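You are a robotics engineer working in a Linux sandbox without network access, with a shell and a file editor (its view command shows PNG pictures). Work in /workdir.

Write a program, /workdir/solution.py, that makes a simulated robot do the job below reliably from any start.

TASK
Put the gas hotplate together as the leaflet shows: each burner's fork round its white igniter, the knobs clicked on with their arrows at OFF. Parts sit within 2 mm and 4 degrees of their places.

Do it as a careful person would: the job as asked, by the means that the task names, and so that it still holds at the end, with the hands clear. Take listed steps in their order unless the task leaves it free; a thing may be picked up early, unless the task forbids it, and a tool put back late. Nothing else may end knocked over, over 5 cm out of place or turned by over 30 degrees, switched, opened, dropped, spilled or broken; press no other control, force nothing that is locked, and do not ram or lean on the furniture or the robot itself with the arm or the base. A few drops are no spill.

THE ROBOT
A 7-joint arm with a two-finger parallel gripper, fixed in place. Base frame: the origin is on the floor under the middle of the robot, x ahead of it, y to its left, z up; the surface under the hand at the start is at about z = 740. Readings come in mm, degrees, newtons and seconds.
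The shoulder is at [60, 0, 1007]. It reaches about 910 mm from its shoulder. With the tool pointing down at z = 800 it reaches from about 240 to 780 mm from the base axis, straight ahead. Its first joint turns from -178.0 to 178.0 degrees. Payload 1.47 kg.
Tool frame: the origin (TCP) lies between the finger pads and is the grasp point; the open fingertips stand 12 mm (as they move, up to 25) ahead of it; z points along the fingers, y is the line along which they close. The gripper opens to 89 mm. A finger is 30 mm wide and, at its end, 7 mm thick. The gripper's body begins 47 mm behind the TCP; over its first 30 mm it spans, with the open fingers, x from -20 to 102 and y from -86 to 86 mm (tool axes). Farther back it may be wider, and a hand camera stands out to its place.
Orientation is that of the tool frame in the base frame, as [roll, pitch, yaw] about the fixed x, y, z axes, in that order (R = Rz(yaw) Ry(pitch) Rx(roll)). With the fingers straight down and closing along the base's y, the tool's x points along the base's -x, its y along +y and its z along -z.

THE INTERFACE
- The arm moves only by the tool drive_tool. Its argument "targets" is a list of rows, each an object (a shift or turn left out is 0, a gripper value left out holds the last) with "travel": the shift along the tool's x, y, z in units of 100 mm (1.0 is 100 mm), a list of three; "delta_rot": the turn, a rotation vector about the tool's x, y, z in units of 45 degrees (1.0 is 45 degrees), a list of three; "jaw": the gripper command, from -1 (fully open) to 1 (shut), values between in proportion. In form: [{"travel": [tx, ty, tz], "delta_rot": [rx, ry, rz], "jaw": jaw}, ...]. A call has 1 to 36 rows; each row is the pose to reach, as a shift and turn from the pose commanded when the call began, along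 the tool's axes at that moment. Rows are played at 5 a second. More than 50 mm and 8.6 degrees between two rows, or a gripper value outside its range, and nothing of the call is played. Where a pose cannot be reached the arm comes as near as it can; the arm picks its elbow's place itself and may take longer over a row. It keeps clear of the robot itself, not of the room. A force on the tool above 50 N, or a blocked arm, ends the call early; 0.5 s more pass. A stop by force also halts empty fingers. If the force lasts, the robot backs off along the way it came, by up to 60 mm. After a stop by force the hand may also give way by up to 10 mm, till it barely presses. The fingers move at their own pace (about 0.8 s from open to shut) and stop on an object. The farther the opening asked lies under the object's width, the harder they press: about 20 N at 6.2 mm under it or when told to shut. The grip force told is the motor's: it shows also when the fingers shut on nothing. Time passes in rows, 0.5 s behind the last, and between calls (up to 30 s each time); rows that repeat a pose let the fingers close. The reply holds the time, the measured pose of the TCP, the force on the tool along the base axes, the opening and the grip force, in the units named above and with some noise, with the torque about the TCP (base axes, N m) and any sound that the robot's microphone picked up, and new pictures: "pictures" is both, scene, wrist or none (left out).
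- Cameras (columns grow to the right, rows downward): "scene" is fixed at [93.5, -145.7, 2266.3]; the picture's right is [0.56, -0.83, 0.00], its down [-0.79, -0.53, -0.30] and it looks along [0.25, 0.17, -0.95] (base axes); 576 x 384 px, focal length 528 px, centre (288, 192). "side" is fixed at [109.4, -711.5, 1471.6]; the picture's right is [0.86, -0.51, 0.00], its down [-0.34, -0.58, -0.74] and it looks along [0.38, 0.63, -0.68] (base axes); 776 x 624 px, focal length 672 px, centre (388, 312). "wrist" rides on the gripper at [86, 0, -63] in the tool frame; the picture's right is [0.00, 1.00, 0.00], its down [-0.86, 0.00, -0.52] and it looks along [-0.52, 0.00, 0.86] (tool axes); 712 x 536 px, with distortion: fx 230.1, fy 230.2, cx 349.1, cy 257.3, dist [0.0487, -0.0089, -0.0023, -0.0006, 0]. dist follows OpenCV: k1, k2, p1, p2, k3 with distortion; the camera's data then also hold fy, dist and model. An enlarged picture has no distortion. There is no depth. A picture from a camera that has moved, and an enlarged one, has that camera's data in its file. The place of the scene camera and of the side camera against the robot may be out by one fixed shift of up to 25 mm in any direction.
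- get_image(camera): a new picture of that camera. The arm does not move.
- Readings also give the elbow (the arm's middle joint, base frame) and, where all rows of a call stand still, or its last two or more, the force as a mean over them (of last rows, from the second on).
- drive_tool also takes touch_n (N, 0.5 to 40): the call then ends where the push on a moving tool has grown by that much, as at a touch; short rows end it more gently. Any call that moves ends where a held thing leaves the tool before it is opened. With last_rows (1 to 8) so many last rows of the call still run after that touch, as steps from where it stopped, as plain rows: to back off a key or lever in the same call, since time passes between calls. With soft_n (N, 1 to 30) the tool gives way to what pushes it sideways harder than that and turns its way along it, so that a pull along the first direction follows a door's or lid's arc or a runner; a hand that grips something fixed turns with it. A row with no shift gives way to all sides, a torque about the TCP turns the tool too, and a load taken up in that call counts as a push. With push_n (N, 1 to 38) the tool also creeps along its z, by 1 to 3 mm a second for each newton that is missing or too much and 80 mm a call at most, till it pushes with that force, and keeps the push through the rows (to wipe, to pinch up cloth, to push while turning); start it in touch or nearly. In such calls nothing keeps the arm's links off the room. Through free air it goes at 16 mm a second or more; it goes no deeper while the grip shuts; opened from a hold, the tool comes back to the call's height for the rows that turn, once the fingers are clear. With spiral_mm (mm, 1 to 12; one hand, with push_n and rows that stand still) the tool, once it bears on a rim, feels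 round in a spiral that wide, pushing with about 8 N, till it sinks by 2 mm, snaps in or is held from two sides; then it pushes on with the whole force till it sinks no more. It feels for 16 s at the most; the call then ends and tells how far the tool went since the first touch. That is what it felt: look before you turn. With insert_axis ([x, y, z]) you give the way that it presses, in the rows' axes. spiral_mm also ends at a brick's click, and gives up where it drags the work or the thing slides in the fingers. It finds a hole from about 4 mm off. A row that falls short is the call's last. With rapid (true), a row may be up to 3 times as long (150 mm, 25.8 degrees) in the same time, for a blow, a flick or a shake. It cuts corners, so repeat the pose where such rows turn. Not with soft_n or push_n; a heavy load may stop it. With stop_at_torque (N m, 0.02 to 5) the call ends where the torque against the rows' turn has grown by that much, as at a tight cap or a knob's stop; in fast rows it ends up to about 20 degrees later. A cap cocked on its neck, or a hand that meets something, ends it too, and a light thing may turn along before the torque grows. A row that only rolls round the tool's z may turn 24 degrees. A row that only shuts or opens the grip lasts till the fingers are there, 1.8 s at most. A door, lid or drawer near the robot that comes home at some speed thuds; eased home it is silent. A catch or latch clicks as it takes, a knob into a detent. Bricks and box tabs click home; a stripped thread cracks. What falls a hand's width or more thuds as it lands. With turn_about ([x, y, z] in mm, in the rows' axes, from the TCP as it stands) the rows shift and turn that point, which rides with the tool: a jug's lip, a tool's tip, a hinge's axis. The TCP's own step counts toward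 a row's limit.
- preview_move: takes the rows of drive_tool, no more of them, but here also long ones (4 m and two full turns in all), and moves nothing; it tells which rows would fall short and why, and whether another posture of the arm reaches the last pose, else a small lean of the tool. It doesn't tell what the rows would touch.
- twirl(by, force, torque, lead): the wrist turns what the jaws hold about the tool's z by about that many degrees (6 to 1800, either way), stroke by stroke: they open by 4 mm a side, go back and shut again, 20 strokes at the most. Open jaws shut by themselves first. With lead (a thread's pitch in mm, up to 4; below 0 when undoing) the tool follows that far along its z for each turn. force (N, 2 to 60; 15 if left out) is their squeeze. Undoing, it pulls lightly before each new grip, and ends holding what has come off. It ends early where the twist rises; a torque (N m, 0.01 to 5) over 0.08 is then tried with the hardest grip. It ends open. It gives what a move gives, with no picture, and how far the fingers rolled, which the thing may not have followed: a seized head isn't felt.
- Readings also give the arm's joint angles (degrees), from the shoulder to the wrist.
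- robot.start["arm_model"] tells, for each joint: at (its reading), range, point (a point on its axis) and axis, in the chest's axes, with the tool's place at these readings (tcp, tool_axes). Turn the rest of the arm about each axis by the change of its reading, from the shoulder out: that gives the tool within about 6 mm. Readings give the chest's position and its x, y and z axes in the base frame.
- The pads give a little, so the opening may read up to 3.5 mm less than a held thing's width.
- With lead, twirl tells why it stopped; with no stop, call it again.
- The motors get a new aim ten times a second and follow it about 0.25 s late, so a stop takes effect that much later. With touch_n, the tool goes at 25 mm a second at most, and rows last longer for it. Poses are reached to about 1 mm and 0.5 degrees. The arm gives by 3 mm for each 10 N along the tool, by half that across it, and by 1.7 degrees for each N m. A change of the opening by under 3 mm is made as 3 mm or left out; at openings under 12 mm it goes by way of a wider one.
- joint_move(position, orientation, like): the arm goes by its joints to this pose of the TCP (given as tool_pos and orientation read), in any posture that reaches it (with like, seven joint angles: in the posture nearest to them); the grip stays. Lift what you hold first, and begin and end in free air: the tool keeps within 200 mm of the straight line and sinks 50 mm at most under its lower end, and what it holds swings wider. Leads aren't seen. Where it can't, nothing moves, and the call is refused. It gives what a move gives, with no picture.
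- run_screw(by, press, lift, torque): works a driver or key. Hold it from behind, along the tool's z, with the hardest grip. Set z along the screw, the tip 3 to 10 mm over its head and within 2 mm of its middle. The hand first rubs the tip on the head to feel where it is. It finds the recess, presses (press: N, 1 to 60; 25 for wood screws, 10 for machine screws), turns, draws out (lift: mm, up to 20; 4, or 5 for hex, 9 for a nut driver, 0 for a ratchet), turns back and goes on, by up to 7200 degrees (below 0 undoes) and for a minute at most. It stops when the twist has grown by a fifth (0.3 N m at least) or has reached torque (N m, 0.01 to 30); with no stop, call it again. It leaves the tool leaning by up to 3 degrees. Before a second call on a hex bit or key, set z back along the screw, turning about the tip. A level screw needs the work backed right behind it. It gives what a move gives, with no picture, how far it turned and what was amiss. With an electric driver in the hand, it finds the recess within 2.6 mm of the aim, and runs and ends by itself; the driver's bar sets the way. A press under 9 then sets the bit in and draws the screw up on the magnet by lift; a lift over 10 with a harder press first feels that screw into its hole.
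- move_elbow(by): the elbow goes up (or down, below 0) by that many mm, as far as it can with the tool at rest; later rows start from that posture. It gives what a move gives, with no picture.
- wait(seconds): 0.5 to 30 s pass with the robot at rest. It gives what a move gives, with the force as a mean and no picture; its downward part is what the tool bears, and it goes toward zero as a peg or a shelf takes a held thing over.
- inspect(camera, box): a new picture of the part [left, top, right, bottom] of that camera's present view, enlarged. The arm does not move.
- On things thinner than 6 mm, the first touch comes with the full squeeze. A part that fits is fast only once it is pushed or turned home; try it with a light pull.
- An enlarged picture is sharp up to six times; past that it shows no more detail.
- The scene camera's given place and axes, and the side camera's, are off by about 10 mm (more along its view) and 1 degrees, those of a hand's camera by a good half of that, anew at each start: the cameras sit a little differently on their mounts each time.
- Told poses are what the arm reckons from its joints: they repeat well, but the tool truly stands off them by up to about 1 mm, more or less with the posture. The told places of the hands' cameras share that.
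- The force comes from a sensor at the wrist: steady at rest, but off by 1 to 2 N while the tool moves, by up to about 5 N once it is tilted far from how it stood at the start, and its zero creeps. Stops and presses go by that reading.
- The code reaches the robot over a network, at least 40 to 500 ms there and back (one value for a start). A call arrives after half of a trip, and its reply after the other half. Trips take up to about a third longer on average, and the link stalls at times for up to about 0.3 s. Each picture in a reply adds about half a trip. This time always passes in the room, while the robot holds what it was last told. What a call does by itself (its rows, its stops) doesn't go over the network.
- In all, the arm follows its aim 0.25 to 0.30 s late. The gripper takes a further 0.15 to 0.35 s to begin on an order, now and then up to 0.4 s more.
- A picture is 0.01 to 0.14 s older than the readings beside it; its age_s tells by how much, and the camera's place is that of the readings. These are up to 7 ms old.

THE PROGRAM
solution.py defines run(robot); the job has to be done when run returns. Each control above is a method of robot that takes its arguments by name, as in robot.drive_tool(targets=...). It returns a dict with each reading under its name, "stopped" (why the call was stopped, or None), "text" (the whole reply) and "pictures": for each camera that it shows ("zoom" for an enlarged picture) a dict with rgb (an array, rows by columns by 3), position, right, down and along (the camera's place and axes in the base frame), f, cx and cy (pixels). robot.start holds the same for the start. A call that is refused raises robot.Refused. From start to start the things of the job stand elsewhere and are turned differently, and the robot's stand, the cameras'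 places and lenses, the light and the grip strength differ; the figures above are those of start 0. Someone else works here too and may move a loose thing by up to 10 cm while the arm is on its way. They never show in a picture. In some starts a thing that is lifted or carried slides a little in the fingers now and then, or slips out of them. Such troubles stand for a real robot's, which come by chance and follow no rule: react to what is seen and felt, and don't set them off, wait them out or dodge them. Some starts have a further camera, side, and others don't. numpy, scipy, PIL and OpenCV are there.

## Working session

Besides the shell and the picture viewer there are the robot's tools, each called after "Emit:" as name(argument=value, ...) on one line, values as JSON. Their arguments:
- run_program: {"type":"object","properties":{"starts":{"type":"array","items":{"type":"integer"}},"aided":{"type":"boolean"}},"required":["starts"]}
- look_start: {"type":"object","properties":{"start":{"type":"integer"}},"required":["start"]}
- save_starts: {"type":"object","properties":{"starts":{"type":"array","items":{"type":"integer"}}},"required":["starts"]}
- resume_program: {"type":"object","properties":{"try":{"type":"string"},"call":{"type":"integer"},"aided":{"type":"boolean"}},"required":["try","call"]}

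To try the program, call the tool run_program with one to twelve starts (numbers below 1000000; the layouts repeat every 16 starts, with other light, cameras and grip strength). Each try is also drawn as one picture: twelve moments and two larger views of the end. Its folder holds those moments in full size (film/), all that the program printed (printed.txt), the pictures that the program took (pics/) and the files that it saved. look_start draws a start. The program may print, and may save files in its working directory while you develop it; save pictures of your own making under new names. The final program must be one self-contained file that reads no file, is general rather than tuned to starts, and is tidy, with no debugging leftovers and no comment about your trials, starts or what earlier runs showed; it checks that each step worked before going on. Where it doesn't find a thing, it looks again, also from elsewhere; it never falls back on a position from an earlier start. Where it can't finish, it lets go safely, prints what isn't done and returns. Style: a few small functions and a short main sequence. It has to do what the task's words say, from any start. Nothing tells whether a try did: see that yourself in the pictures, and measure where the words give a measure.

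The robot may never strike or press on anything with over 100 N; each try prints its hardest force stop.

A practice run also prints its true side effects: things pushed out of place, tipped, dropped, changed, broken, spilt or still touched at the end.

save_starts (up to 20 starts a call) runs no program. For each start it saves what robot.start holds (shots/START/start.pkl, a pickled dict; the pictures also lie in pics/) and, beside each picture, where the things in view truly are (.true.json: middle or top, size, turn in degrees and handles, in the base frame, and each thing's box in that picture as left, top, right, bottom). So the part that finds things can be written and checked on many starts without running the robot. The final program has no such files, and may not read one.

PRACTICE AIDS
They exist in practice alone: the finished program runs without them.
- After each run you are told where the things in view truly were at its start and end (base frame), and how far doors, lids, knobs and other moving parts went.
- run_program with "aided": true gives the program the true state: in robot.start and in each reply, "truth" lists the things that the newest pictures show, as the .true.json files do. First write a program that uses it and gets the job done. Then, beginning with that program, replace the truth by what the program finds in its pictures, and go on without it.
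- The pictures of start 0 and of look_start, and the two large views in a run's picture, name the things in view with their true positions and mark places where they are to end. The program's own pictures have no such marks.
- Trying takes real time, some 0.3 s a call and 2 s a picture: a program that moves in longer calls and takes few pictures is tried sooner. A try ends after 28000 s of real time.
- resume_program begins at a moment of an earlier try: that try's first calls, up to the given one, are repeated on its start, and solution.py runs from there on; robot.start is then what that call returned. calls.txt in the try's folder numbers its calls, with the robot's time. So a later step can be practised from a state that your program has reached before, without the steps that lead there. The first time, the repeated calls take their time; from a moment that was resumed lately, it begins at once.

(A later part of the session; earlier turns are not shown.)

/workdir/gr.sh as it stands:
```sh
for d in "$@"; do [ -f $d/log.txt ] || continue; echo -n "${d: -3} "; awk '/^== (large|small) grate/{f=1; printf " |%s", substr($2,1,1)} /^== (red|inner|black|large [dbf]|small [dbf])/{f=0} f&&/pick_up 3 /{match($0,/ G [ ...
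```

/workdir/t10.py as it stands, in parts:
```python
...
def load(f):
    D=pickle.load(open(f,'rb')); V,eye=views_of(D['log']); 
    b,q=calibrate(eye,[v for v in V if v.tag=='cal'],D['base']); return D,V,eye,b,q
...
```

```bash
cd /workdir; sed -n '230,470p' runs/025_start221/log.txt | sed -e 's/ J \[[^]]*\]//' -e 's/  */ /g' -e "s/'//g" | cut -c1-200
```

```text
== large grate
 . travel 9 None ok [472.0, -83.8, 1066.9] e [ 0.3 -0.7 -0.1] F [-0.1, 0.0, 0.2] w 88.7 G 0.1 t 491.2
 untwist [-17. -12. 5. 113. 1. 79. -1.] None
 handy [-94.6 -73.8] 0
 . travel 28 17 ok [662.9, 491.3, 881.2] e [-0.2 -0.4 0.9] F [0.0, -0.3, 0.0] w 17.2 G 0.0 t 501.4
 fit measure #71 q0.90 s3 d[ 0.8 -0.1 0.1 0. 0. -0. ] ERR [ 0.8 -0.9 0.5] tilt 0/0 yaw -0.0 [706.8 504.1 740.7]
 . pick_up 2 None ok [663.7, 492.2, 845.8] e [-0.2 0.3 1.3] F [0.1, -0.2, 0.5] w 17.2 G 0.1 t 503.5
 . pick_up 9 {touch_n: 5} None ok [663.4, 492.2, 820.5] e [-0.5 0.3 0. ] F [0.1, 0.0, 0.2] w 17.2 G 0.0 t 506.1
 . pick_up 3 0 ok [663.9, 492.0, 821.5] e [0.1 0. 1. ] F [0.2, -0.5, 0.4] w 6.8 G 23.7 t 508.4
 . make_handy 13 None ok [568.3, 418.9, 822.3] e [-0.2 0.9 -0.1] F [-0.3, -0.4, -1.1] w 6.8 G 23.7 t 512.5
 . let_go 3 14 ok [568.3, 419.0, 823.1] e [-0.2 0.8 0.8] F [-0.1, 0.1, 0.1] w 13.6 G 0.1 t 515.1
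 . let_go 7 None ok [568.3, 418.0, 882.9] e [-0.2 0. 0.6] F [-0.2, 0.0, 0.1] w 13.6 G 0.1 t 517.3
 fit measure #72 q0.90 s4 d[ 2.5 0.6 -0.2 0. -0. 0.1] ERR [ 0.2 -0.9 0.9] tilt 0/0 yaw 0.1 [613. 432. 741.1]
 plan tilt 0 roll -23 -> -20 cost 3 {lifted: True}
 . travel 9 17 ok [573.1, 420.8, 876.6] e [ 0.1 0.1 -0.4] F [-0.1, -0.2, 0.3] w 16.8 G 0.1 t 520.6
 fit measure #73 q0.82 s3 d[ 0.3 -0.2 -0.6 0. -0. 0. ] ERR [ 0.6 -1. 0.3] tilt 0/0 yaw 0.1 [613.4 431.9 740.5]
 . pick_up 2 None ok [573.5, 420.4, 841.2] e [ 0.1 -0.2 0.7] F [-0.3, -0.3, 0.3] w 16.8 G 0.0 t 522.7
 . pick_up 9 {touch_n: 5} None ok [573.3, 420.5, 816.8] e [-0.1 -0. 0.3] F [0.6, -0.4, -0.1] w 16.8 G 0.2 t 525.2
 . pick_up 3 0 ok [573.5, 420.5, 816.5] e [ 0.1 -0. -0.1] F [-0.2, -0.5, 0.0] w 6.8 G 24.1 t 527.3
 . lift_clear 5 None ok [572.9, 420.2, 861.3] e [-0.5 -0.3 -0.2] F [0.1, 0.1, -6.2] w 6.8 G 23.8 t 529.2
 fit measure_load #74 q0.86 s4 d[ 0.5 0.1 0.3 -0.2 -12.2 -0. ] ERR [ 0.2 -1. 0.4] tilt 13/13 yaw 0.1 [600. 427.9 777.4]
 . travel 19 None ok [473.4, 146.7, 994.9] e [-0.5 0.5 -0.4] F [-0.1, 0.0, -6.3] w 6.8 G 23.5 t 537.2
 fit measure_load #75 q0.85 s4 d[ 0.4 0. -0.8 -0. -5.3 0. ] ERR [ 0.3 -0.2 0.5] tilt 18/18 yaw -0.2 [495.7 146.9 909.4]
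 . carry_to 13 {touch_n: 8} None NO [479.1, 146.7, 954.7] e [-2.7 0.6 19.2] F [-0.8, -0.6, -3.3] w 6.8 G 23.6 @ 12 TOUCH t 543.9
 . lift_clear 5 None ok [479.4, 146.5, 999.0] e [ 0.3 -0.2 -0.7] F [-0.3, -0.2, -5.8] w 6.8 G 24.2 t 545.8
 fit measure_load #76 q0.82 s4 d[-0.5 -0.1 -5.5 0. 13.6 0.2] ERR [ 0.1 -0.3 0.2] tilt 48/48 yaw -0.3 [467.9 146.9 915.7]
 . lift_clear 5 None ok [479.4, 146.7, 1043.6] e [ 0.2 0. -0.9] F [-0.1, 0.5, -6.2] w 6.8 G 24.2 t 551.0
 fit measure_load #77 q0.85 s4 d[ 0.1 0. -0.2 -0.1 -0.8 0. ] ERR [-0.4 -1.2 -0.2] tilt 49/49 yaw -0.3 [467.1 147. 960.7]
 . travel 8 None ok [545.2, 145.2, 991.9] e [ 0.8 -0.6 -1.3] F [0.0, 0.0, -5.8] w 6.8 G 24.1 t 556.7
 fit measure_load #78 q0.87 s4 d[ 2. 0. 4.3 0.1 18.7 -0.1] ERR [ 0.7 -0.7 0.5] tilt 53/53 yaw -0.2 [528.7 145.5 905.1]
 . carry_to 3 {touch_n: 8} None ok [554.0, 146.4, 986.6] e [ 0.4 0.5 -0.8] F [-0.2, 0.1, -6.0] w 6.8 G 23.7 t 561.4
 . swing_level 10 {touch_n: 3} None NO [553.5, 146.4, 971.5] e [-0.1 0.5 4.1] F [-0.4, -0.1, -5.0] w 6.8 G 24.4 @ 10 TOUCH t 564.2
 . swing_level 16 {touch_n: 18} None ok [456.6, 146.1, 881.4] e [ 1.5 -0.2 8.7] F [-2.4, -1.4, 10.8] w 6.8 G 23.5 t 571.0
 . carry_to 4 {touch_n: 4} None NO [456.1, 146.0, 881.6] e [ 2.1 -0.3 12.7] F [-0.9, -0.3, -3.4] w 6.8 G 24.6 @ 2 TOUCH t 572.3
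 . carry_to 2 {push_n: 6, spiral_mm: 3} None NO [455.3, 144.8, 881.4] e [-0.8 -1.2 -0.2] F [1.4, 1.4, -4.3] w 6.8 G 23.6 @ 2: it sank and bears again, or is held from two sides {the tool went since th
 . lift_clear 5 None ok [455.3, 145.1, 926.5] e [0. 0.3 0.1] F [-0.3, 0.0, -5.5] w 6.8 G 23.7 t 580.1
 fit measure_load #79 q0.80 s4 d[ -1.7 -0. 9.1 -0.5 -15.8 0.1] ERR [ 0.5 -0.7 0.1] tilt 19/19 yaw -0.0 [478.5 145.3 833.2]
 . lift_clear 5 None ok [455.5, 144.2, 971.6] e [ 0.2 -0.7 0.2] F [-0.1, -0.7, -5.9] w 6.8 G 24.0 t 585.3
 fit measure_load #80 q0.84 s4 d[-0. 0.1 0.4 0.4 -1.6 0. ] ERR [ 0.7 -0.5 0. ] tilt 20/21 yaw -0.1 [476.9 144.7 877.4]
 . travel 8 None ok [483.5, 145.7, 1005.6] e [-0.3 -0.4 -0.1] F [0.1, 0.0, -5.6] w 6.8 G 23.7 t 591.3
 fit measure_load #81 q0.86 s4 d[ 0.3 0. 0.5 -0.1 -4.7 0. ] ERR [ 0.2 -1. -0. ] tilt 25/25 yaw -0.1 [498.9 146.1 909.4]
 . carry_to 10 {touch_n: 8} None NO [490.1, 145.8, 975.1] e [-2.8 -0.2 17.1] F [0.0, -0.1, -6.2] w 6.8 G 24.2 @ 9 TOUCH t 597.3
!! carry_to the large grate does not go on to its seat
 ASIDE [652.9 379.7 821.8] tool 25 roll -1 part lean 0 drop -0
 . travel 17 None ok [652.9, 379.3, 920.9] e [ 0. -0.4 -0.9] F [-0.3, -0.2, -6.3] w 6.8 G 24.3 t 602.7
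 elbow [251.7, 71.0, 1223.2] [237.0, 92.3, 1227.8] [ 25. 32. 10. 90. -10. 33. 8.] None [-0.7 -0.3 0.2]
 . put_down 8 None NO [659.6, 385.3, 893.3] e [ 6.7 5.7 55.7] F [0.8, 0.6, -1.9] w 6.8 G 23.9 @ 8: the force on the tool passed its limit at 50 N (the readings are from after the stop) t 606.5
 . put_down 36 {touch_n: 4} None NO [659.1, 384.9, 874.5] e [-0.5 -0.4 88.7] F [-0.4, -0.2, -5.9] w 6.8 G 24.2 @ 8 TOUCH t 608.8
 . let_go 3 14 ok [659.3, 384.9, 875.3] e [0.2 0. 0.8] F [-0.5, 0.2, 0.0] w 13.6 G 0.1 t 610.6
 . let_go 7 None ok [658.9, 385.5, 934.8] e [-0.2 0.7 0.3] F [-0.1, -0.2, -0.1] w 13.6 G 0.0 t 612.8
 . travel 17 None ok [413.1, 227.2, 1067.6] e [-0.2 0.1 0.6] F [-0.6, -0.1, 0.0] w 13.6 G 0.0 t 617.0
 untwist [ 39. -12. -6. 113. -1. 79. 1.] None
 . travel 15 89 ok [459.9, 146.8, 970.5] e [-0.6 0.6 -0.1] F [-0.2, -0.4, -0.1] w 88.4 G 0.0 t 623.7
 . travel 17 89 ok [459.1, -89.1, 969.9] e [-0.5 -0.3 -0.7] F [-0.3, -0.2, 0.3] w 88.4 G 0.1 t 630.8
 hotplate [500.5 146. 800.6 -0. 0. -90.2] [(0.77, array([0. , 0. , 0.1])), (0.77, array([0. , 0. , 0.1]))]
 . travel 26 89 ok [652.7, 405.2, 869.0] e [ 0.3 -0.3 0.1] F [-0.2, -0.2, 0.1] w 88.4 G 0.1 t 640.7
 . travel 18 89 ok [653.1, 379.1, 864.4] e [-0. 0. 0.4] F [-0.2, -0.3, 0.0] w 88.4 G 0.1 t 645.5
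 . travel 18 89 ok [676.4, 367.8, 868.7] e [-0.4 0.5 -0.2] F [-0.1, 0.1, 0.1] w 88.4 G 0.0 t 650.3
 cand #97 [672.6 393.7 740.5] r 1.03 ERR [ 0.6 -0.3 0.3] tilt 0/0 yaw -0.3
 REFOUND #97 [672.6 393.7 740.6] ERR [ 0.6 -0.3 0.4] tilt 0/0 yaw -0.3
 . travel 19 89 ok [475.5, 138.5, 938.0] e [-0.5 0.3 0.1] F [-0.2, -0.1, 0.2] w 88.4 G 0.0 t 668.2
 fit review large drip ring #98 q0.64 s2 d[-0.3 0.4 0.3 0.1 -0.1 -0. ] ERR [-0.4 -0.5 1.2] tilt 1/0 [499.7 146.4 801.2]
 . travel 7 89 ok [475.8, 138.1, 978.3] e [-0.4 -0.4 0.2] F [-0.2, -0.4, 0.5] w 88.4 G 0.0 t 671.3
 fit review inner burner disc #99 q0.93 s2 d[ 0.1 0.3 -0.8 -0.1 0.2 0. ] ERR [ 0.2 -0.5 0.2] tilt 0/0 [500.2 146.5 840.2]
 . travel 6 89 ok [477.3, 137.7, 974.3] e [ 0.2 -0.2 0.2] F [-0.1, -0.1, 0.1] w 88.4 G 0.0 t 674.0
 fit review black ring cap #100 q0.79 s2 d[ 1. 1.2 -0.6 -0.2 -0.1 0. ] ERR [ 0.5 -0.5 0.5] tilt 0/0 [499.5 146.5 836.5]
 . travel 14 89 ok [474.5, -84.2, 937.5] e [-0.2 -0.4 -0.1] F [0.2, 0.0, 0.4] w 88.4 G 0.1 t 678.3
 fit review small drip ring #101 q0.69 s2 d[0.4 0. 0.4 0.1 0. 0. ] ERR [ 0.5 -0.5 1.1] tilt 1/0 [499.6 -88.5 801.1]
 . travel 7 89 ok [474.4, -83.5, 974.0] e [-0.5 0.3 -0.1] F [-0.2, -0.2, -0.1] w 88.4 G 0.2 t 681.3
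 fit review small burner disc #102 q0.89 s2 d[ 0.1 -0.1 -0.8 -0.1 -0.1 0. ] ERR [-0.5 -0.7 0.3] tilt 0/0 [499.6 -88.7 836.3]
 REVIEW open: [large grate]
 plan tilt 0 roll -2 -> -20 cost 19 {lifted: True}
 . travel 23 17 ok [636.7, 372.1, 876.4] e [ 0.2 -0.2 0.1] F [0.1, -0.1, 0.4] w 17.2 G 0.2 t 688.4
 fit measure #103 q0.87 s3 d[-0.1 0.1 -0. -0. -0. 0. ] ERR [ 0.8 -0.3 0.3] tilt 0/0 yaw -0.3 [672.8 393.7 740.5]
 . pick_up 2 None ok [636.6, 372.3, 840.8] e [-0.1 0.1 0.5] F [-0.3, 0.1, 0.5] w 17.2 G 0.0 t 690.5
 . pick_up 9 {touch_n: 5} None ok [637.1, 372.4, 816.0] e [ 0.4 0.2 -0.3] F [-0.1, 0.1, 0.5] w 17.2 G 0.1 t 693.1
 . pick_up 3 0 ok [637.1, 372.4, 816.0] e [ 0.3 0.1 -0.2] F [-0.4, -0.1, 0.5] w 6.8 G 24.1 t 694.8
 . lift_clear 5 None ok [637.2, 372.1, 862.1] e [ 0.3 -0.2 0.9] F [-0.3, -0.1, -6.5] w 6.8 G 23.7 t 697.5
 fit measure_load #104 q0.88 s4 d[ 0.6 0.2 0. -0.3 7.7 -0.1] ERR [ 0.9 -0.8 0.7] tilt 14/14 yaw -0.2 [659.7 386.1 778. ]
 . travel 19 None ok [475.4, 146.5, 996.3] e [-0.5 0.3 0.7] F [-0.8, -0.3, -3.6] w 6.8 G 23.5 t 705.5
 fit measure_load #105 q0.79 s4 d[ 3.4 -0.1 -2.5 -0.2 -12.9 0.1] ERR [ 0.5 -0.4 0.2] tilt 49/49 yaw -0.3 [462.9 146.7 910.1]
 . carry_to 15 {touch_n: 8} None ok [544.0, 145.5, 982.6] e [-0.6 -0.3 0.1] F [-0.2, -0.2, -5.9] w 6.8 G 23.5 t 712.6
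 . swing_level 11 {touch_n: 3} None NO [543.8, 146.5, 963.1] e [-0.8 0.7 0.6] F [-0.3, 0.1, -5.5] w 6.8 G 24.2 @ 11 TOUCH t 715.9
 . swing_level 16 {touch_n: 18} None ok [458.9, 146.1, 880.6] e [ 2.5 -0. 8.2] F [-1.4, -1.9, 8.0] w 6.8 G 24.3 t 722.2
 . carry_to 4 {touch_n: 4} None NO [458.5, 146.0, 880.6] e [ 3. -0.1 12.3] F [-0.2, -0.1, -4.2] w 6.8 G 23.9 @ 3 TOUCH t 723.5
 . carry_to 2 {push_n: 6, spiral_mm: 3} None NO [457.6, 146.3, 880.5] e [-0.9 0.3 -0.1] F [0.2, -0.6, -4.4] w 7.1 G 23.7 @ 2: it sank and bears again, or is held from two sides {the tool went since th
 . lift_clear 5 None ok [458.0, 146.6, 925.1] e [ 0.4 0.3 -0.4] F [-0.1, -0.1, -5.5] w 6.8 G 23.6 t 738.4
 fit measure_load #106 q0.81 s4 d[ 1. 0.1 7.7 -0.3 4. 0.2] ERR [ 0.2 -1. -0. ] tilt 20/19 yaw 0.1 [479.9 147.1 834.2]
 . lift_clear 5 None ok [457.9, 146.9, 970.1] e [ 0.2 0.5 -0.3] F [0.3, 0.0, -6.3] w 6.8 G 23.6 t 744.2
 fit measure_load #107 q0.85 s4 d[ 1.2 0. -1.2 0.3 4.9 0.1] ERR [ 0.1 -0.3 1. ] tilt 37/36 yaw 0.2 [459. 147.9 876.8]
 . lift_clear 5 None ok [456.8, 146.4, 1014.6] e [-0.9 -0.1 -0.7] F [-0.1, 0.1, -6.2] w 6.8 G 24.2 t 749.2
 fit measure_load #108 q0.85 s4 d[ 0. 0. 0. -0. -1.5 0. ] ERR [-0.4 -0.9 0.9] tilt 38/38 yaw 0.1 [455.8 147.3 921.3]
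 . travel 8 None ok [520.7, 145.7, 1002.5] e [ 0.3 -0.2 -0.2] F [-0.1, -0.1, -6.4] w 6.8 G 24.0 t 755.0
 fit measure_load #109 q0.88 s4 d[ 0.1 -0. -0. -0. -1. -0. ] ERR [-0.2 -0.2 0.4] tilt 39/39 yaw -0.2 [518.4 145.9 909.2]
 . carry_to 6 {touch_n: 8} None ok [522.0, 145.2, 975.8] e [-0.7 -0.6 -0.6] F [-0.4, 0.0, -6.3] w 6.8 G 24.1 t 760.3
 . swing_level 11 {touch_n: 3} None NO [522.5, 145.7, 957.1] e [ 0.3 -0.1 0.9] F [-0.8, 0.0, -5.1] w 6.8 G 23.7 @ 11 TOUCH t 763.7
 . swing_level 16 {touch_n: 18} None ok [455.9, 146.1, 883.4] e [1.9 0. 4.9] F [0.4, -1.7, 5.8] w 6.8 G 23.7 t 769.0
 . carry_to 3 {touch_n: 4} None NO [455.5, 146.0, 883.3] e [ 2.3 -0.1 8.9] F [-0.6, -0.9, -1.9] w 6.8 G 23.6 @ 3 TOUCH t 770.3
 down [ 0.3 0.1 3.3 0. -1.9 0. ]
 . let_go 3 14 ok [454.6, 145.9, 883.4] e [-0.9 -0.1 0.1] F [-0.2, 0.1, 0.0] w 13.6 G 0.0 t 772.2
 . let_go 7 None ok [454.2, 145.9, 943.8] e [-1.3 0.3 0.5] F [-0.4, 0.0, 0.2] w 13.6 G 0.0 t 774.4
 fit put_on #110 q0.82 s2 d[-0.1 -0. 0.1 -0.1 0. 0. ] ERR [0.5 0. 0.5] tilt 0/0 yaw -0.2 [500.5 146.1 800.7]
 seated True [-0.1 -0. 0.1 -0.1 0. 0. ]
== small grate
 plan tilt 0 roll 18 -> 12 cost 1 {lifted: True}
 . travel 24 17 ok [552.1, -356.8, 878.3] e [-1. -0.1 -0. ] F [-0.4, -0.1, -0.1] w 16.8 G 0.1 t 780.9
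 fit measure #111 q0.88 s12 d[-1.6 17.6 -0.1 -0. -0. 1.7] ERR [-0.2 -0. 0.3] tilt 0/0 yaw -0.3 [ 576.8 -366. 740.5]
 . pick_up 3 None ok [534.8, -353.7, 842.4] e [-0.7 0.2 0.2] F [-0.1, -0.4, 0.0] w 16.8 G 0.1 t 783.1
 . pick_up 9 {touch_n: 5} None ok [535.3, -353.9, 818.3] e [-0.2 0. 0.1] F [-0.3, -0.4, 0.3] w 16.8 G 0.0 t 785.8
 . pick_up 3 0 ok [535.3, -353.9, 818.4] e [-0.1 0. 0.1] F [-0.1, 0.0, 0.3] w 6.8 G 24.0 t 787.5
 . lift_clear 5 None NO [535.1, -354.3, 864.0] e [-0.3 -0.4 0.7] F [-0.7, 0.2, 0.3] w 0.0 G 19.6 @ 5: the held thing left the tool t 789.3
!! lift_clear the arm did not get to its goal: stopped in row 5: the held thing left the tool; the commanded pose is now the measured one
 . let_go 3 14 ok [535.1, -354.3, 864.1] e [0. 0. 0.1] F [-0.4, 0.0, 0.1] w 13.9 G 0.0 t 791.0
 . let_go 7 None ok [534.5, -354.5, 923.6] e [-0.6 -0.1 -0.4] F [0.1, -0.1, 0.0] w 13.9 G 0.0 t 793.2
 . travel 14 None ok [396.4, -251.6, 1066.8] e [-0.2 -0.4 -0.2] F [-0.4, 0.0, -0.2] w 13.9 G 0.2 t 796.9
 untwist [-44. -12. 6. 113. 1. 79. -1.] None
 . travel 20 89 ok [460.7, 146.0, 970.1] e [ 0.2 -0.2 -0.5] F [-0.2, -0.1, 0.2] w 88.7 G 0.1 t 804.8
 . travel 17 89 ok [459.1, -88.9, 970.1] e [-0.5 -0.1 -0.5] F [0.1, -0.2, 0.5] w 88.7 G 0.1 t 811.9
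 hotplate [500.5 146. 800.6 -0. 0. -90.2] [(0.68, array([ 0.1, -0. , 0. ])), (0.68, array([ 0.1, -0. , 0.1]))]
 . travel 25 89 ok [580.7, -342.3, 879.2] e [-0.4 -0.5 -0.9] F [-0.1, -0.3, 0.3] w 88.7 G 0.0 t 821.7
 . travel 14 89 ok [556.0, -351.5, 879.8] e [-0.3 0.4 -0.3] F [-0.1, 0.2, 0.2] w 88.7 G 0.0 t 825.7
 . travel 14 89 ok [554.3, -379.5, 880.3] e [-0.6 -0.7 0.2] F [-0.2, 0.3, 0.2] w 88.7 G 0.0 t 829.6
 cand #127 [ 571.1 -366.4 740.6] r 1.03 ERR [-0.9 -0.4 0.4] tilt 0/0 yaw 0.0
 REFOUND #127 [ 571.1 -366.4 740.6] ERR [-0.9 -0.4 0.4] tilt 0/0 yaw 0.0
 . travel 24 89 ok [476.6, 138.2, 939.3] e [ 0.7 -0.4 1.1] F [0.0, -0.4, 0.1] w 88.7 G 0.1 t 848.5
 fit review large drip ring #128 q0.61 s2 d[ 0.5 -0.2 -0.1 0.1 0.5 0. ] ERR [ 0. -0.9 1.1] tilt 1/0 [500.1 146.1 801.1]
 . travel 7 89 ok [476.7, 138.5, 978.9] e [ 0.2 -0.1 0.8] F [-0.3, -0.2, 0.1] w 88.7 G 0.0 t 851.5
 fit review inner burner disc #129 q0.96 s2 d[ 1. -0.4 -1. 0.2 0.1 0. ] ERR [-0.1 -0.3 0.1] tilt 0/0 [500.8 145.6 840.1]
 . travel 6 89 ok [475.8, 137.8, 974.9] e [ 0. -0.8 0.8] F [-0.4, -0.1, 0.4] w 88.7 G 0.0 t 854.1
 fit review black ring cap #130 q0.71 s2 d[-0.2 1.2 -0.7 0. -0. 0. ] ERR [ 0.3 -0.9 0.4] tilt 0/0 [498.3 146.1 836.4]
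 . travel 14 89 ok [482.9, 164.2, 974.2] e [ 0.6 -0.4 0.1] F [-0.4, -0.1, -0.1] w 88.7 G 0.0 t 858.4
 . travel 14 89 ok [475.8, 138.6, 974.4] e [0. 0. 0.3] F [-0.3, -0.6, 0.1] w 88.7 G 0.0 t 862.4
 . travel 14 89 ok [496.6, 122.2, 974.2] e [-0. 0.5 0.1] F [-0.2, -0.3, 0.0] w 88.7 G 0.1 t 866.3
 fit review black ring cap #133 q0.70 s2 d[-0.1 1.3 -1. 0.5 0.3 0. ] ERR [ 0.3 -0.7 0.1] tilt 0/0 [498.2 146.2 836.1]
 . travel 14 89 ok [476.1, 138.3, 963.4] e [-0.7 0.1 -0.3] F [-0.3, 0.0, 0.2] w 88.7 G 0.0 t 871.0
 fit review large grate #134 q0.83 s2 d[ 0.3 0.3 -0.3 0. 0. -0. ] ERR [ 0.2 -0.3 0.2] tilt 0/0 yaw -0.2 [500.2 145.8 800.4]
 . travel 13 89 ok [475.3, -83.5, 938.0] e [ 0.3 0.1 -0.1] F [-0.3, -0.1, 0.4] w 88.7 G 0.1 t 875.2
 fit review small drip ring #135 q0.69 s2 d[ 0. -0. -0.1 -0.1 -0. -0. ] ERR [ 0.5 -0.5 1. ] tilt 1/0 [499.6 -88.5 801. ]
 . travel 7 89 ok [475.0, -84.0, 974.0] e [-0. -0.2 -0.1] F [-0.2, -0.1, 0.4] w 88.7 G 0.1 t 878.3
 fit review small burner disc #136 q0.90 s2 d[ 0.1 0. -0.9 0.1 -0. -0. ] ERR [-0.4 -0.6 0.2] tilt 0/0 [499.6 -88.6 836.2]
 REVIEW open: [black ring cap, small grate]
== large grate
 . travel 19 17 ok [500.4, 187.5, 936.3] e [ 0.1 -0.2 -0. ] F [-0.2, -0.2, 0.0] w 17.2 G 0.1 t 884.6
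 fit measure #137 q0.80 s3 d[-0.6 -0. 0.1 0. 0. -0. ] ERR [ 0.7 -0.2 0.5] tilt 0/0 yaw -0.2 [500.8 145.8 800.7]
 . pick_up 2 None ok [501.2, 187.9, 900.7] e [0.3 0.1 0.3] F [-0.6, -0.5, -0.1] w 17.2 G 0.0 t 886.6
 . pick_up 9 {touch_n: 5} None ok [501.4, 187.7, 876.5] e [ 0.5 -0.1 0.1] F [-0.1, -0.3, 0.0] w 17.2 G 0.1 t 889.2
 . pick_up 3 0 ok [501.2, 187.7, 876.5] e [ 0.2 -0. 0. ] F [-1.6, -1.1, 0.0] w 6.8 G 23.8 t 891.2
 . lift_clear 5 None ok [501.5, 188.7, 922.1] e [0.4 1. 0.6] F [-0.1, 0.3, -5.2] w 6.8 G 24.2 t 893.0
 fit measure_load #138 q0.62 s4 d[-0.2 0.4 -1.2 -0.1 -1.5 0. ] ERR [0.4 0.7 0.9] tilt 21/21 yaw -0.4 [501.4 169.7 836.3]
 . lift_clear 5 None ok [501.5, 187.7, 966.9] e [ 0.3 -0.3 0.3] F [-0.4, -0.2, -6.4] w 6.8 G 23.7 t 897.8
 fit measure_load #139 q0.63 s4 d[-0.2 0.1 -0.2 -0. 1.6 0. ] ERR [ 0.5 -0.4 1. ] tilt 22/22 yaw -0.4 [501.5 170.6 880.7]
 ASIDE [546.5 408.4 829. ] tool 16 roll -111 part lean 6 drop -1
 . travel 30 None NO [546.5, 408.8, 928.7] e [ 0. 0.4 -0.3] F [-0.5, 0.4, 0.6] w 0.0 G 18.2 @ 30: the held thing left the tool t 909.1
!! travel the arm did not get to its goal: stopped in row 30: the held thing left the tool; the commanded pose is now the measured one
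 . let_go 3 14 ok [546.5, 408.8, 928.6] e [ 0. 0. -0.1] F [-0.8, 0.0, -0.2] w 13.9 G 0.2 t 911.0
 . let_go 8 None ok [546.8, 408.5, 989.0] e [ 0.3 -0.3 0.3] F [-0.9, 0.0, 0.0] w 13.9 G 0.0 t 913.3
== black ring cap
 plan tilt 0 roll 70 -> 70 cost 28 {lifted: False}
 . travel 29 29 ok [457.6, 146.6, 930.2] e [-0. 0.1 -0.3] F [-0.1, 0.0, 0.1] w 28.7 G 0.1 t 920.5
 fit measure #140 q0.35 s3 d[ 3. -0.6 -0.2 -0. 0. 0. ] ERR [ 4.4 -45.7 5.9] tilt 0/45 [498.3 149.3 836.9]
 . pick_up 2 None ok [459.7, 149.2, 897.8] e [ 2.2 -0.4 3.5] F [0.1, -3.0, 7.8] w 29.6 G 0.8 t 922.4
 . pick_up 9 {touch_n: 5} None NO [457.3, 148.9, 879.7] e [-0. -0.7 9.4] F [-1.1, -1.8, 2.8] w 31.3 G 0.1 @ 8 TOUCH t 924.9
!! pick_up the fingers met something on their way to the black ring cap
 . let_go 3 38.3 ok [457.3, 149.6, 879.7] e [0. 0.7 0. ] F [-1.0, -1.4, 3.0] w 40.5 G 0.0 t 926.7
 . let_go 8 None ok [457.0, 149.7, 940.1] e [-0.4 0.8 0.4] F [-0.5, -0.5, -0.4] w 38.1 G 0.1 t 929.1
 . travel 10 None ok [453.5, 147.9, 1066.9] e [ 0.3 0.3 -0.1] F [-0.5, -0.4, 0.1] w 38.1 G 0.0 t 931.9
 untwist [ 28. -12. -7. 113. -2. 79. 1.] None
 . travel 14 89 ok [460.3, 146.9, 970.7] e [-0.2 0.7 0.1] F [-0.6, 0.0, 0.3] w 88.4 G 0.1 t 938.8
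 . travel 17 89 ok [459.2, -88.2, 969.6] e [-0.4 0.6 -1. ] F [-0.3, 0.1, 0.2] w 88.4 G 0.2 t 946.0
 hotplate [500.5 146. 800.6 -0. 0. -90.2] [(0.76, array([0.1, 0.4, 0. ])), (0.76, array([0.1, 0.4, 0. ]))]
 . travel 18 89 ok [480.7, 167.3, 968.6] e [-0.4 -0.1 -0.3] F [-0.1, -0.2, 0.2] w 88.4 G 0.0 t 954.3
 . travel 14 89 ok [474.3, 141.6, 968.4] e [-0.4 0.3 -0.5] F [-0.4, -0.1, 0.1] w 88.4 G 0.0 t 958.3
 . travel 14 89 ok [495.7, 124.7, 969.5] e [0. 0.2 0.6] F [-0.4, -0.4, 0.0] w 88.4 G 0.0 t 962.4
 cand #156 [488.8 187.9 833.1] r 0.50 ERR [ 0.5 -0.4 0.1] tilt 44/44
 . travel 23 89 ok [480.9, 167.5, 980.8] e [-0.2 0.1 0.2] F [-0.4, 0.0, 0.3] w 88.4 G 0.0 t 977.1
 . travel 14 89 ok [475.0, 142.0, 980.5] e [ 0.3 0.7 -0.1] F [-0.4, 0.0, 0.1] w 88.4 G 0.1 t 981.1
 . travel 14 89 ok [496.3, 124.6, 980.1] e [ 0.6 0.1 -0.5] F [-0.3, -0.3, 0.3] w 88.4 G 0.1 t 985.1
 . travel 22 89 ok [468.6, 209.3, 962.2] e [-0.1 -0.1 0. ] F [-0.2, -0.3, 0.3] w 88.4 G 0.0 t 994.3
 . travel 14 89 ok [464.5, 182.3, 962.4] e [-0.3 -0.5 0.2] F [-0.4, -0.2, 0.1] w 88.4 G 0.1 t 998.3
 . travel 14 89 ok [486.8, 167.7, 962.2] e [-0.5 -0.4 0. ] F [-0.1, 0.0, 0.1] w 88.4 G 0.1 t 1002.4
 cand #162 [488.8 187.9 833.4] r 0.54 ERR [ 0.6 -0.4 0.5] tilt 44/44
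 REFOUND #162 [488.8 187.9 831.6] ERR [ 0.6 -0.4 -1.3] tilt 44/44
 . travel 15 89 ok [476.8, 138.7, 937.7] e [ 0.5 0.5 -0.4] F [-0.2, 0.1, 0.2] w 88.4 G 0.0 t 1015.9
 fit review large drip ring #163 q0.59 s2 d[ 0. 1.3 -0.1 -0.3 0.1 -0. ] ERR [0.5 0.4 1. ] tilt 0/0 [500.6 147.4 801. ]
 . travel 14 89 ok [497.0, 121.2, 938.3] e [-0.1 -0.1 0.2] F [-0.7, -0.2, 0.2] w 88.4 G 0.1 t 1020.3
 . travel 14 89 ok [476.3, 138.9, 938.2] e [0. 0.7 0.1] F [-0.3, 0.0, 0.0] w 88.4 G 0.1 t 1024.3
 . travel 14 89 ok [482.8, 164.7, 938.2] e [-0.1 0.4 0.1] F [-0.2, -0.4, 0.2] w 88.4 G 0.0 t 1028.3
 fit review large drip ring #166 q0.59 s2 d[-0.3 1. -0.3 -0.2 0.2 -0. ] ERR [0.1 0.1 0.8] tilt 0/0 [500.1 147.1 800.8]
 . travel 14 89 ok [476.7, 138.4, 963.9] e [-0.1 -0.1 -0.7] F [-0.2, 0.1, 0.0] w 88.4 G 0.1 t 1033.4
 fit review large flame ring #167 q0.64 s2 d[ 0.3 -1.9 -0. 0.5 -0.2 0. ] ERR [-0.2 -0.7 0.6] tilt 1/0 [500.7 144.4 826.1]
 . travel 14 89 ok [497.9, 121.1, 964.5] e [ 0.3 -0.4 -0.1] F [0.0, -0.2, 0.1] w 88.4 G 0.1 t 1037.7
 . travel 14 89 ok [476.8, 138.2, 965.0] e [ 0. -0.3 0.4] F [-0.4, -0.3, 0.2] w 88.4 G 0.1 t 1041.8
 . travel 14 89 ok [483.2, 164.9, 964.5] e [-0.1 0.4 -0.1] F [-0.5, -0.5, 0.0] w 88.4 G 0.1 t 1045.9
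 fit review large flame ring #170 q0.53 s2 d[ 0.3 -1.7 0.2 1. -0.7 0. ] ERR [-0.3 -0.5 0.8] tilt 1/0 [500.7 144.7 826.3]
 . travel 14 89 ok [477.3, 137.8, 978.4] e [ 0.2 -0. 0.3] F [-0.1, 0.1, 0.0] w 88.4 G 0.0 t 1050.6
 fit review inner burner disc #171 q0.85 s2 d[ 0.3 -0.1 -0.9 0.4 0. 0. ] ERR [ 0.1 -0.6 0.2] tilt 0/0 [501.1 145.4 840.2]
 . travel 14 89 ok [474.7, -83.4, 937.4] e [-0.3 0.2 -0.6] F [0.0, -0.5, 0.0] w 88.4 G 0.0 t 1054.8
 fit review small drip ring #172 q0.66 s2 d[-0.1 0.2 0. 0.1 0.1 0. ] ERR [ 0.3 -0.4 1. ] tilt 1/0 [499.4 -88.4 801. ]
 . travel 7 89 ok [475.5, -83.6, 973.8] e [ 0.4 0.1 -0.3] F [-0.4, -0.3, 0.0] w 88.4 G 0.1 t 1057.9
 fit review small burner disc #173 q0.88 s2 d[ 0.2 -0.2 -0.9 -0.1 0. -0. ] ERR [-0.1 -0.6 0.2] tilt 0/0 [499.9 -88.6 836.2]
 REVIEW open: [large flame ring, black ring cap, large grate, small grate]
== large flame ring
 plan tilt 20 roll 17 -> 16 cost 53 {lifted: False}
 . travel 14 24 ok [521.2, 107.5, 922.8] e [-0.5 -0.2 -0. ] F [-0.5, -0.2, -0.1] w 24.0 G 0.0 t 1063.1
 fit measure #174 q0.58 s3 d[ 0.3 -0.3 -0.2 -0. 0. -0. ] ERR [-0. -0.8 0.6] tilt 1/0 [501. 144.4 826.1]
 . pick_up 2 None ok [522.2, 107.6, 886.2] e [ 0.4 -0.2 -0.5] F [-0.6, 0.1, -0.1] w 24.0 G 0.0 t 1065.0
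 . pick_up 8 {touch_n: 5} None NO [522.5, 108.1, 868.9] e [0.9 0.1 6.2] F [-0.6, -0.4, -0.1] w 24.0 G 0.1 @ 8 TOUCH t 1067.4
!! pick_up the fingers met something on their way to the large flame ring
 . let_go 3 31.0 ok [522.6, 107.7, 869.6] e [ 0.1 -0.4 0.7] F [0.5, -2.0, 1.5] w 30.8 G 0.0 t 1069.2
 . let_go 7 None ok [522.3, 107.9, 929.4] e [-0.5 0.3 0.5] F [-0.6, -0.3, -0.1] w 30.8 G 0.2 t 1071.5
 . travel 11 None ok [469.0, 95.1, 1066.8] e [-0.1 -0.1 -0.2] F [-0.7, -0.1, -0.5] w 30.8 G 0.0 t 1074.5
 untwist [ 20. -12. -6. 113. -1. 79. 1.] None
 . travel 13 89 ok [460.3, 145.9, 970.5] e [-0.2 -0.3 -0.1] F [-0.4, -0.4, 0.4] w 88.7 G 0.1 t 1080.0
 . travel 17 89 ok [460.2, -89.1, 970.5] e [ 0.6 -0.3 -0.1] F [-0.2, -0.4, -0.2] w 88.7 G 0.1 t 1087.2
 hotplate [500.5 146. 800.6 -0. 0. -90.2] [(0.79, array([ 0. , -0.1, 0.1])), (0.79, array([ 0. , -0.1, 0.1]))]
 . travel 18 89 ok [483.8, 162.7, 959.8] e [-0.1 0.2 0.2] F [-0.4, -0.2, -0.3] w 88.7 G 0.0 t 1095.5
 . travel 14 89 ok [477.0, 136.4, 959.3] e [-0.2 -0. -0.3] F [-0.3, 0.3, -0.3] w 88.7 G 0.0 t 1099.5
 . travel 14 89 ok [498.2, 119.2, 959.6] e [ 0.2 -0.2 -0. ] F [-0.5, -0.1, 0.0] w 88.7 G 0.0 t 1103.6
 cand #190 [499.5 146.6 833.9] r 0.35 ERR [ 0.5 -0. 8. ] tilt 18/0
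 . travel 23 89 ok [484.2, 162.9, 980.5] e [ 0.3 0.4 -0.1] F [-0.3, -0.2, -0.2] w 88.7 G 0.0 t 1118.9
 . travel 14 89 ok [477.6, 136.8, 980.7] e [0.4 0.4 0.1] F [-0.4, -0.3, -0.3] w 88.7 G 0.1 t 1122.9
 . travel 14 89 ok [497.9, 119.3, 980.3] e [-0.1 -0.1 -0.3] F [-0.5, -0.1, -0.2] w 88.7 G 0.1 t 1126.9
 . travel 23 89 ok [483.5, 162.7, 969.2] e [-0.1 0. 0. ] F [-0.7, -0.2, -0.2] w 88.7 G 0.1 t 1136.4
 . travel 14 89 ok [476.7, 136.5, 969.5] e [-0.2 -0.1 0.3] F [-0.3, 0.1, -0.2] w 88.7 G 0.0 t 1140.4
 . travel 14 89 ok [498.4, 120.1, 968.6] e [ 0.7 0.5 -0.6] F [-0.2, 0.0, -0.2] w 88.7 G 0.1 t 1144.5
 cand #196 [499.3 146.9 836.2] r 0.32 ERR [ 0.2 -0.2 10.2] tilt 19/0
 . travel 27 89 ok [798.3, 46.6, 928.3] e [0. 0.6 0.2] F [-0.6, -0.6, 0.0] w 88.7 G 0.2 t 1160.4
 . travel 17 89 ok [785.2, 22.5, 923.2] e [-0.2 -0.4 0. ] F [-0.4, -0.2, -0.1] w 88.7 G 0.0 t 1165.0
 . travel 17 89 ok [799.6, 1.0, 927.9] e [-0.1 0.3 -0.2] F [-0.8, -0.4, -0.4] w 88.7 G 0.2 t 1169.6
 cand #199 [854.8 17.3 848.7] r 0.00 ERR [ 362.1 -128. 16.5] tilt 78/0
 . travel 29 89 ok [534.2, 583.7, 921.4] e [ 0.3 0.2 -0.4] F [-0.8, -0.3, -0.4] w 88.7 G 0.0 t 1185.3
 . travel 18 89 ok [542.4, 559.0, 915.9] e [-0.1 0.1 0.4] F [-0.4, -0.3, -0.4] w 88.7 G 0.1 t 1190.1
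 . travel 18 89 ok [568.0, 554.3, 921.3] e [-0.2 0.4 -0.5] F [-0.7, -0.4, 0.1] w 88.7 G 0.0 t 1194.9
 cand #202 [642.6 669.7 778.3] r 0.00 ERR [146.7 520.2 -50.5] tilt 53/0
 . travel 20 89 ok [359.8, 293.7, 1061.9] e [-0.2 -0.2 -0.1] F [-0.2, -0.4, -0.3] w 88.7 G 0.0 t 1208.9
 . travel 12 89 ok [455.9, 139.7, 1062.1] e [-0.2 0.1 0.1] F [-0.6, -0.3, -0.5] w 88.7 G 0.0 t 1212.6
 . travel 12 89 ok [477.9, -40.8, 1062.4] e [-0.1 0.1 0.4] F [-0.1, -0.3, -0.2] w 88.7 G 0.0 t 1216.2
 . travel 12 89 ok [421.5, -214.0, 1062.0] e [-0.1 -0.3 0. ] F [-0.4, -0.2, -0.3] w 88.7 G 0.1 t 1219.8
 . travel 12 89 ok [297.7, -345.9, 1062.5] e [0.3 0.6 0.5] F [-0.2, -0.2, -0.4] w 88.7 G 0.0 t 1223.5
 . travel 29 89 ok [495.3, 119.6, 968.8] e [ 0.1 -0.3 -0.9] F [-0.2, -0.2, 0.0] w 88.7 G 0.1 t 1236.0
 . travel 14 89 ok [474.5, 136.3, 969.8] e [ 0.1 -0.6 0.1] F [-0.2, -0.4, -0.4] w 88.7 G 0.1 t 1240.0
```

```bash
cd /workdir; bash gr.sh runs/021_* runs/022_* runs/023_* runs/025_*
```

```text
200  |l G27.4 0 > 1 |s G27.1 0 > 0 |l G27.2 1 >
201  |l G26.0 G26.5 0 > 1 |s G25.6 0 > 0
202  |l G27.8 G28.1 0 > 0 |s G0.1 G27.8 0 > 0
203  |l G28.1 0 > 2 |s G27.5 0 > 0
204  |l G27.7 G28.0 0 > 0 |s G28.0 0 > 0
205  |l G22.8 G23.1 0 > 1 |s G22.5 0 > 0
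206  |l G28.5 G27.8 0 > 1 |s G27.8 0 > 0
207  |l G27.7 0 > 0 |s G27.9 0 > 0
208  |l G0.1 G28.4 G0.0 G28.0 0 > 0 |s G28.0 0 > 3
209  |l G28.1 G27.9 0 > 0 |s G28.2 0 > 0
210  |l G27.1 G26.8 3 > 12 |s G27.1 0 > 0
211  |l G27.4 G28.2 0 > 0 |s G27.5 0 > 0
212  |l G28.0 G28.2 0 > 0 |s G27.5 0 > 1
213  |l ! G28.2 G27.6 0 > 1 |s G27.7 0 > 0
214  |l G27.5 1 > 4 |s G28.1 0 > 1
215  |l G21.9 G22.0 16 > ! G22.0 21 55 55 > 55 21 37 42 > 48 20 35 36 > 37 |s G22.2 1 > 1
216  |l G19.9 8 > 9 |s G20.1 0 > 0
217  |l G28.2 G27.0 1 > 3 |s G27.0 0 > 0
218  |l G23.0 G22.6 9 > 9 |s G22.7 0 > 0 2 > 2
219  |l G27.8 0 > 0 |s G27.6 0 > 0
220  |l G24.8 G24.7 ! G24.9 8 > 9 |s G24.6 0 > 0
221  |l G23.4 G23.6 14 > 33 23 > 23 |s G23.9 0 > 1
222  |l G27.5 G27.9 0 > 1 |s G27.8 0 > 0
223  |l G25.8 2 > 7 |s G26.4 0 > 0
224  |l G28.2 G27.3 0 > 0 |s G28.7 0 > 0
225  |l G27.8 G27.6 1 > 2 |s G27.5 0 > 0
226  |l G27.9 G28.1 0 > 0 |s G27.4 0 > 1
227  |l G28.0 G27.6 0 > 0 |s G28.0 0 > 0
228  |l G27.9 G27.9 0 > 0 |s G27.9 0 > 0
229  |l G28.3 G28.0 2 > 4 G27.7 |s G27.5 0 > ! > G28.5 0 > ! > G27.4 0 > 1
230  |l G28.1 0 > 1 |s G28.0 0 > 0
231  |l G27.9 G27.7 0 > 1 |s G28.5 0 > 0
210  |l G27.0 G27.0 2 > 7 |s G27.0 ! G26.9 0 > 0
215  |l G22.1 G22.1 21 58 58 > 57 14 16 > 26 51 55 > 57 G22.0 |s G21.6 0 > 66 45 > 47 23 38 39 > 39
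221  |l G23.7 G24.1 13 > 18 48 49 > 53 19 21 > 25 ! > G24.1 14 > 49 19 36 38 > 39 |s G0.1 G24.0 ! |l G23.8 21 22 > ! |l G23.8 162 160 > > |l ! ! ! G23.7 152 > G24.5 151 130 > > G23.7 162 159 > ! !
229  |l G27.8 G28.2 2 > 5 |s G27.8 0 > 0
232 
233  |l G28.2 G27.8 0 > 1 |s G27.9 0 > 0
234  |l G20.3 G20.2 18 17 > 18 |s G20.0 1 > 2
235  |l G23.2 21 > 33 0 > ! G22.8 6 > |l G22.4 1 > 3 |s G23.3 0 > 0
236  |l G28.1 G28.1 0 > 2 |s G28.0 0 > 0
237  |l G26.9 G26.9 0 > 1 |s G0.0 G22.0 ! G27.1 0 > 0
```

```bash
cd /workdir; cat dbg/replay.py; cat build.sh; ls dbg; head -c 1500 runs/025_start215/calls.txt; python3 - <<'E'
import pickle
L=pickle.load(open('runs/025_start215/log.pkl','rb'))
for t in L[2]['truth']:
    if 'grate' in t['name']: print(t)
E
```

```text
ROWS=np.array([[[0.8392, -0.54381, -0.00361, 564.5], [-0.54382, -0.8392, 0.00026, -371.0], [-0.00317, 0.00174, -0.99999, 862.2], [0.0, 0.0, 0.0, 1.0]], [[0.8392, -0.54381, -0.00361, 564.5], [-0.54382, -0.8392, 0.00026, -371.0], [-0.00317, 0.00174, -0.99999, 862.2], [0.0, 0.0, 0.0, 1.0]], [[0.85985, -0.51053, -0.0037, 552.59238], [-0.51054, -0.85986, 4e-05, -347.71171], [-0.0032, 0.00185, -0.99999, 865.71515], [0.0, 0.0, 0.0, 1.0]], [[0.87918, -0.47647, -0.00377, 540.68477], [-0.47648, -0.87919, -0.00018, -324.42343], [-0.00323, 0.00196, -0.99999, 869.2303], [0.0, 0.0, 0.0, 1.0]], [[0.89717, -0.44168, -0.00384, 528.77715], [-0.44168, -0.89717, -0.00041, -301.13514], [-0.00326, 0.00206, -0.99999, 873.26828], [0.0, 0.0, 0.0, 1.0]], [[0.91377, -0.40621, -0.00389, 516.86954], [-0.40621, -0.91378, -0.00065, -277.84686], [-0.00329, 0.00217, -0.99999, 901.78343], [0.0, 0.0, 0.0, 1.0]], [[0.92898, -0.37011, -0.00392, 504.96192], [-0.37012, -0.92898, -0.00089, -254.55857], [-0.00332, 0.00228, -0.99999, 905.29858], [0.0, 0.0, 0.0, 1.0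]], [[0.94276, -0.33345, -0.00395, 493.05431], [-0.33346, -0.94276, -0.00113, -231.27028], [-0.00334, 0.00238, -0.99999, 922.96831], [0.0, 0.0, 0.0, 1.0]], [[0.95509, -0.29628, -0.00396, 481.14669], [-0.29628, -0.9551, -0.00138, -207.982], [-0.00337, 0.00249, -0.99999, 951.48346], [0.0, 0.0, 0.0, 1.0]], [[0.96596, -0.25865, -0.00396, 469.23908], [-0.25866, -0.96597, -0.00163, -184.69371], [-0.0034, 0.0026, -0.99999, 954.99861], [0.0, 0.0, 0.0, 1.0]], [[0.97535, -0.22062, -0.00394, 457.33146], [-0.22063, -0.97536, -0.00188, -161.40543], [-0.00343, 0.0027, -0.99999, 958.51376], [0.0, 0.0, 0.0, 1.0]], [[0.98324, -0.18226, -0.00391, 445.42385], [-0.18227, -0.98325, -0.00213, -138.11714], [-0.00346, 0.00281, -0.99999, 958.55773], [0.0, 0.0, 0.0, 1.0]], [[0.98963, -0.14362, -0.00387, 433.51623], [-0.14363, -0.98963, -0.00239, -114.82885], [-0.00348, 0.00292, -0.99999, 958.48738], [0.0, 0.0, 0.0, 1.0]], [[0.99449, -0.10475, -0.00381, 421.60862], [-0.10476, -0.99449, -0.00264, -91.54057], [-0.00351, 0.00303, -0.99999, 958.38321], [0.0, 0.0, 0.0, 1.0]], [[0.99783, -0.06573, -0.00374, 409.701], [-0.06574, -0.99783, -0.00289, -68.25228], [-0.00354, 0.00313, -0.99999, 936.89836], [0.0, 0.0, 0.0, 1.0]], [[0.99964, -0.0266, -0.00365, 397.79338], [-0.02662, -0.99964, -0.00314, -44.964], [-0.00357, 0.00324, -0.99999, 933.00522], [0.0, 0.0, 0.0, 1.0]], [[0.99964, -0.0266, -0.00365, 397.79338], [-0.02662, -0.99964, -0.00314, -44.964], [-0.00357, 0.00324, -0.99999, 911.41208], [0.0, 0.0, 0.0, 1.0]], [[0.99964, -0.0266, -0.00365, 397.79338], [-0.02662, -0.99964, -0.00314, -44.964], [-0.00357, 0.00324, -0.99999, 911.41208], [0.0, 0.0, 0.0, 1.0]], [[0.99964, -0.0266, -0.00365, 397.79338], [-0.02662, -0.99964, -0.00314, -44.964], [-0.00357, 0.00324, -0.99999, 911.41208], [0.0, 0.0, 0.0, 1.0]]])
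def run(robot):
    arm=Arm(robot); arm.aim=ROWS[0]
    for k in range(0,len(ROWS),3):
        ok=arm.play(list(ROWS[k:k+3]),pictures="wrist"); r=arm.reply
        print(k,ok,r['tool_pos'],(arm.pose-ROWS[k:k+3][-1])[:3,3].round(1),r['ft_force'],r['torque'],r['gripper_force'],np.round(r['joint angles']),[(t['centre'],t['tilt']) for t in r['truth'] if t['name']=='small grate'])
#!/bin/bash
cd /workdir; cat src/[a-y]*.py "$@" > solution.py; python -m py_compile solution.py && wc -l solution.py
chk.py
drop.py
flip.py
grasp.py
grate.py
log.py
lost.py
m_tip.py
replay.py
sure0.py
survey.py
1 6.1 s drive_tool
2 6.3 s inspect
3 9.6 s drive_tool
4 9.8 s inspect
5 13.1 s drive_tool
6 13.3 s inspect
7 16.6 s drive_tool
8 16.9 s inspect
9 20.2 s drive_tool
10 20.4 s inspect
11 30.3 s drive_tool
12 30.6 s inspect
13 36.3 s drive_tool
14 36.5 s inspect
15 40.6 s drive_tool
16 40.8 s inspect
17 45.0 s drive_tool
18 45.3 s inspect
19 49.3 s drive_tool
20 49.5 s inspect
21 54.0 s drive_tool
22 54.5 s inspect
23 66.6 s drive_tool
24 66.8 s inspect
25 68.5 s drive_tool
26 70.9 s drive_tool
27 72.7 s drive_tool
28 74.5 s drive_tool
29 74.7 s inspect
30 77.9 s drive_tool
31 79.7 s drive_tool
32 81.8 s drive_tool
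33 84.4 s drive_tool
34 86.0 s joint_move
35 91.1 s drive_tool
36 91.3 s inspect
37 91.6 s inspect
38 92.0 s inspect
39 92.3 s inspect
40 92.6 s inspect
41 93.0 s inspect
42 93.3 s inspect
43 97.6 s drive_tool
44 97.8 s inspect
45 98.2 s inspect
46 98.5 s inspect
47 98.9 s inspect
48 99.3 s inspect
49 99.6 s inspect
50 105.5 s drive_tool
51 105.7 s inspect
52 109.4 s drive_tool
53 109.7 s inspect
54 113.4 s drive_tool
55 113.6 s inspect
56 129.7 s drive_tool
57 129.9 s inspect
58 133.6 s drive_tool
59 133.8 s inspect
60 137.5 s drive_tool
61 137.7 s inspect
62 146.7 s drive_tool
63 146.8 s inspect
64 150.6 s drive_tool
65 150.8 s inspect
66 154.5 s drive_tool
67 154.7 s inspect
68 170.3 s drive_tool
69 170.4 s inspect
70 172.2 s drive_tool
71 174.6 s drive_tool
72 176.4 s drive_tool
73 178.1 s drive_tool
74 178.3 s inspect
75 182.1 s drive_tool
76 182.3 s inspect
77 1{'name': 'large grate', 'centre': [679.0, 541.0, 774.0], 'size': [204.0, 204.0, 68.0], 'yaw': 68.0, 'tilt': 0, 'foot_top_z': [740.0, 808.0]}
{'name': 'small grate', 'centre': [562.0, -332.0, 774.0], 'size': [166.0, 166.0, 68.0], 'yaw': -84.0, 'tilt': 0, 'foot_top_z': [740.0, 808.0]}
```

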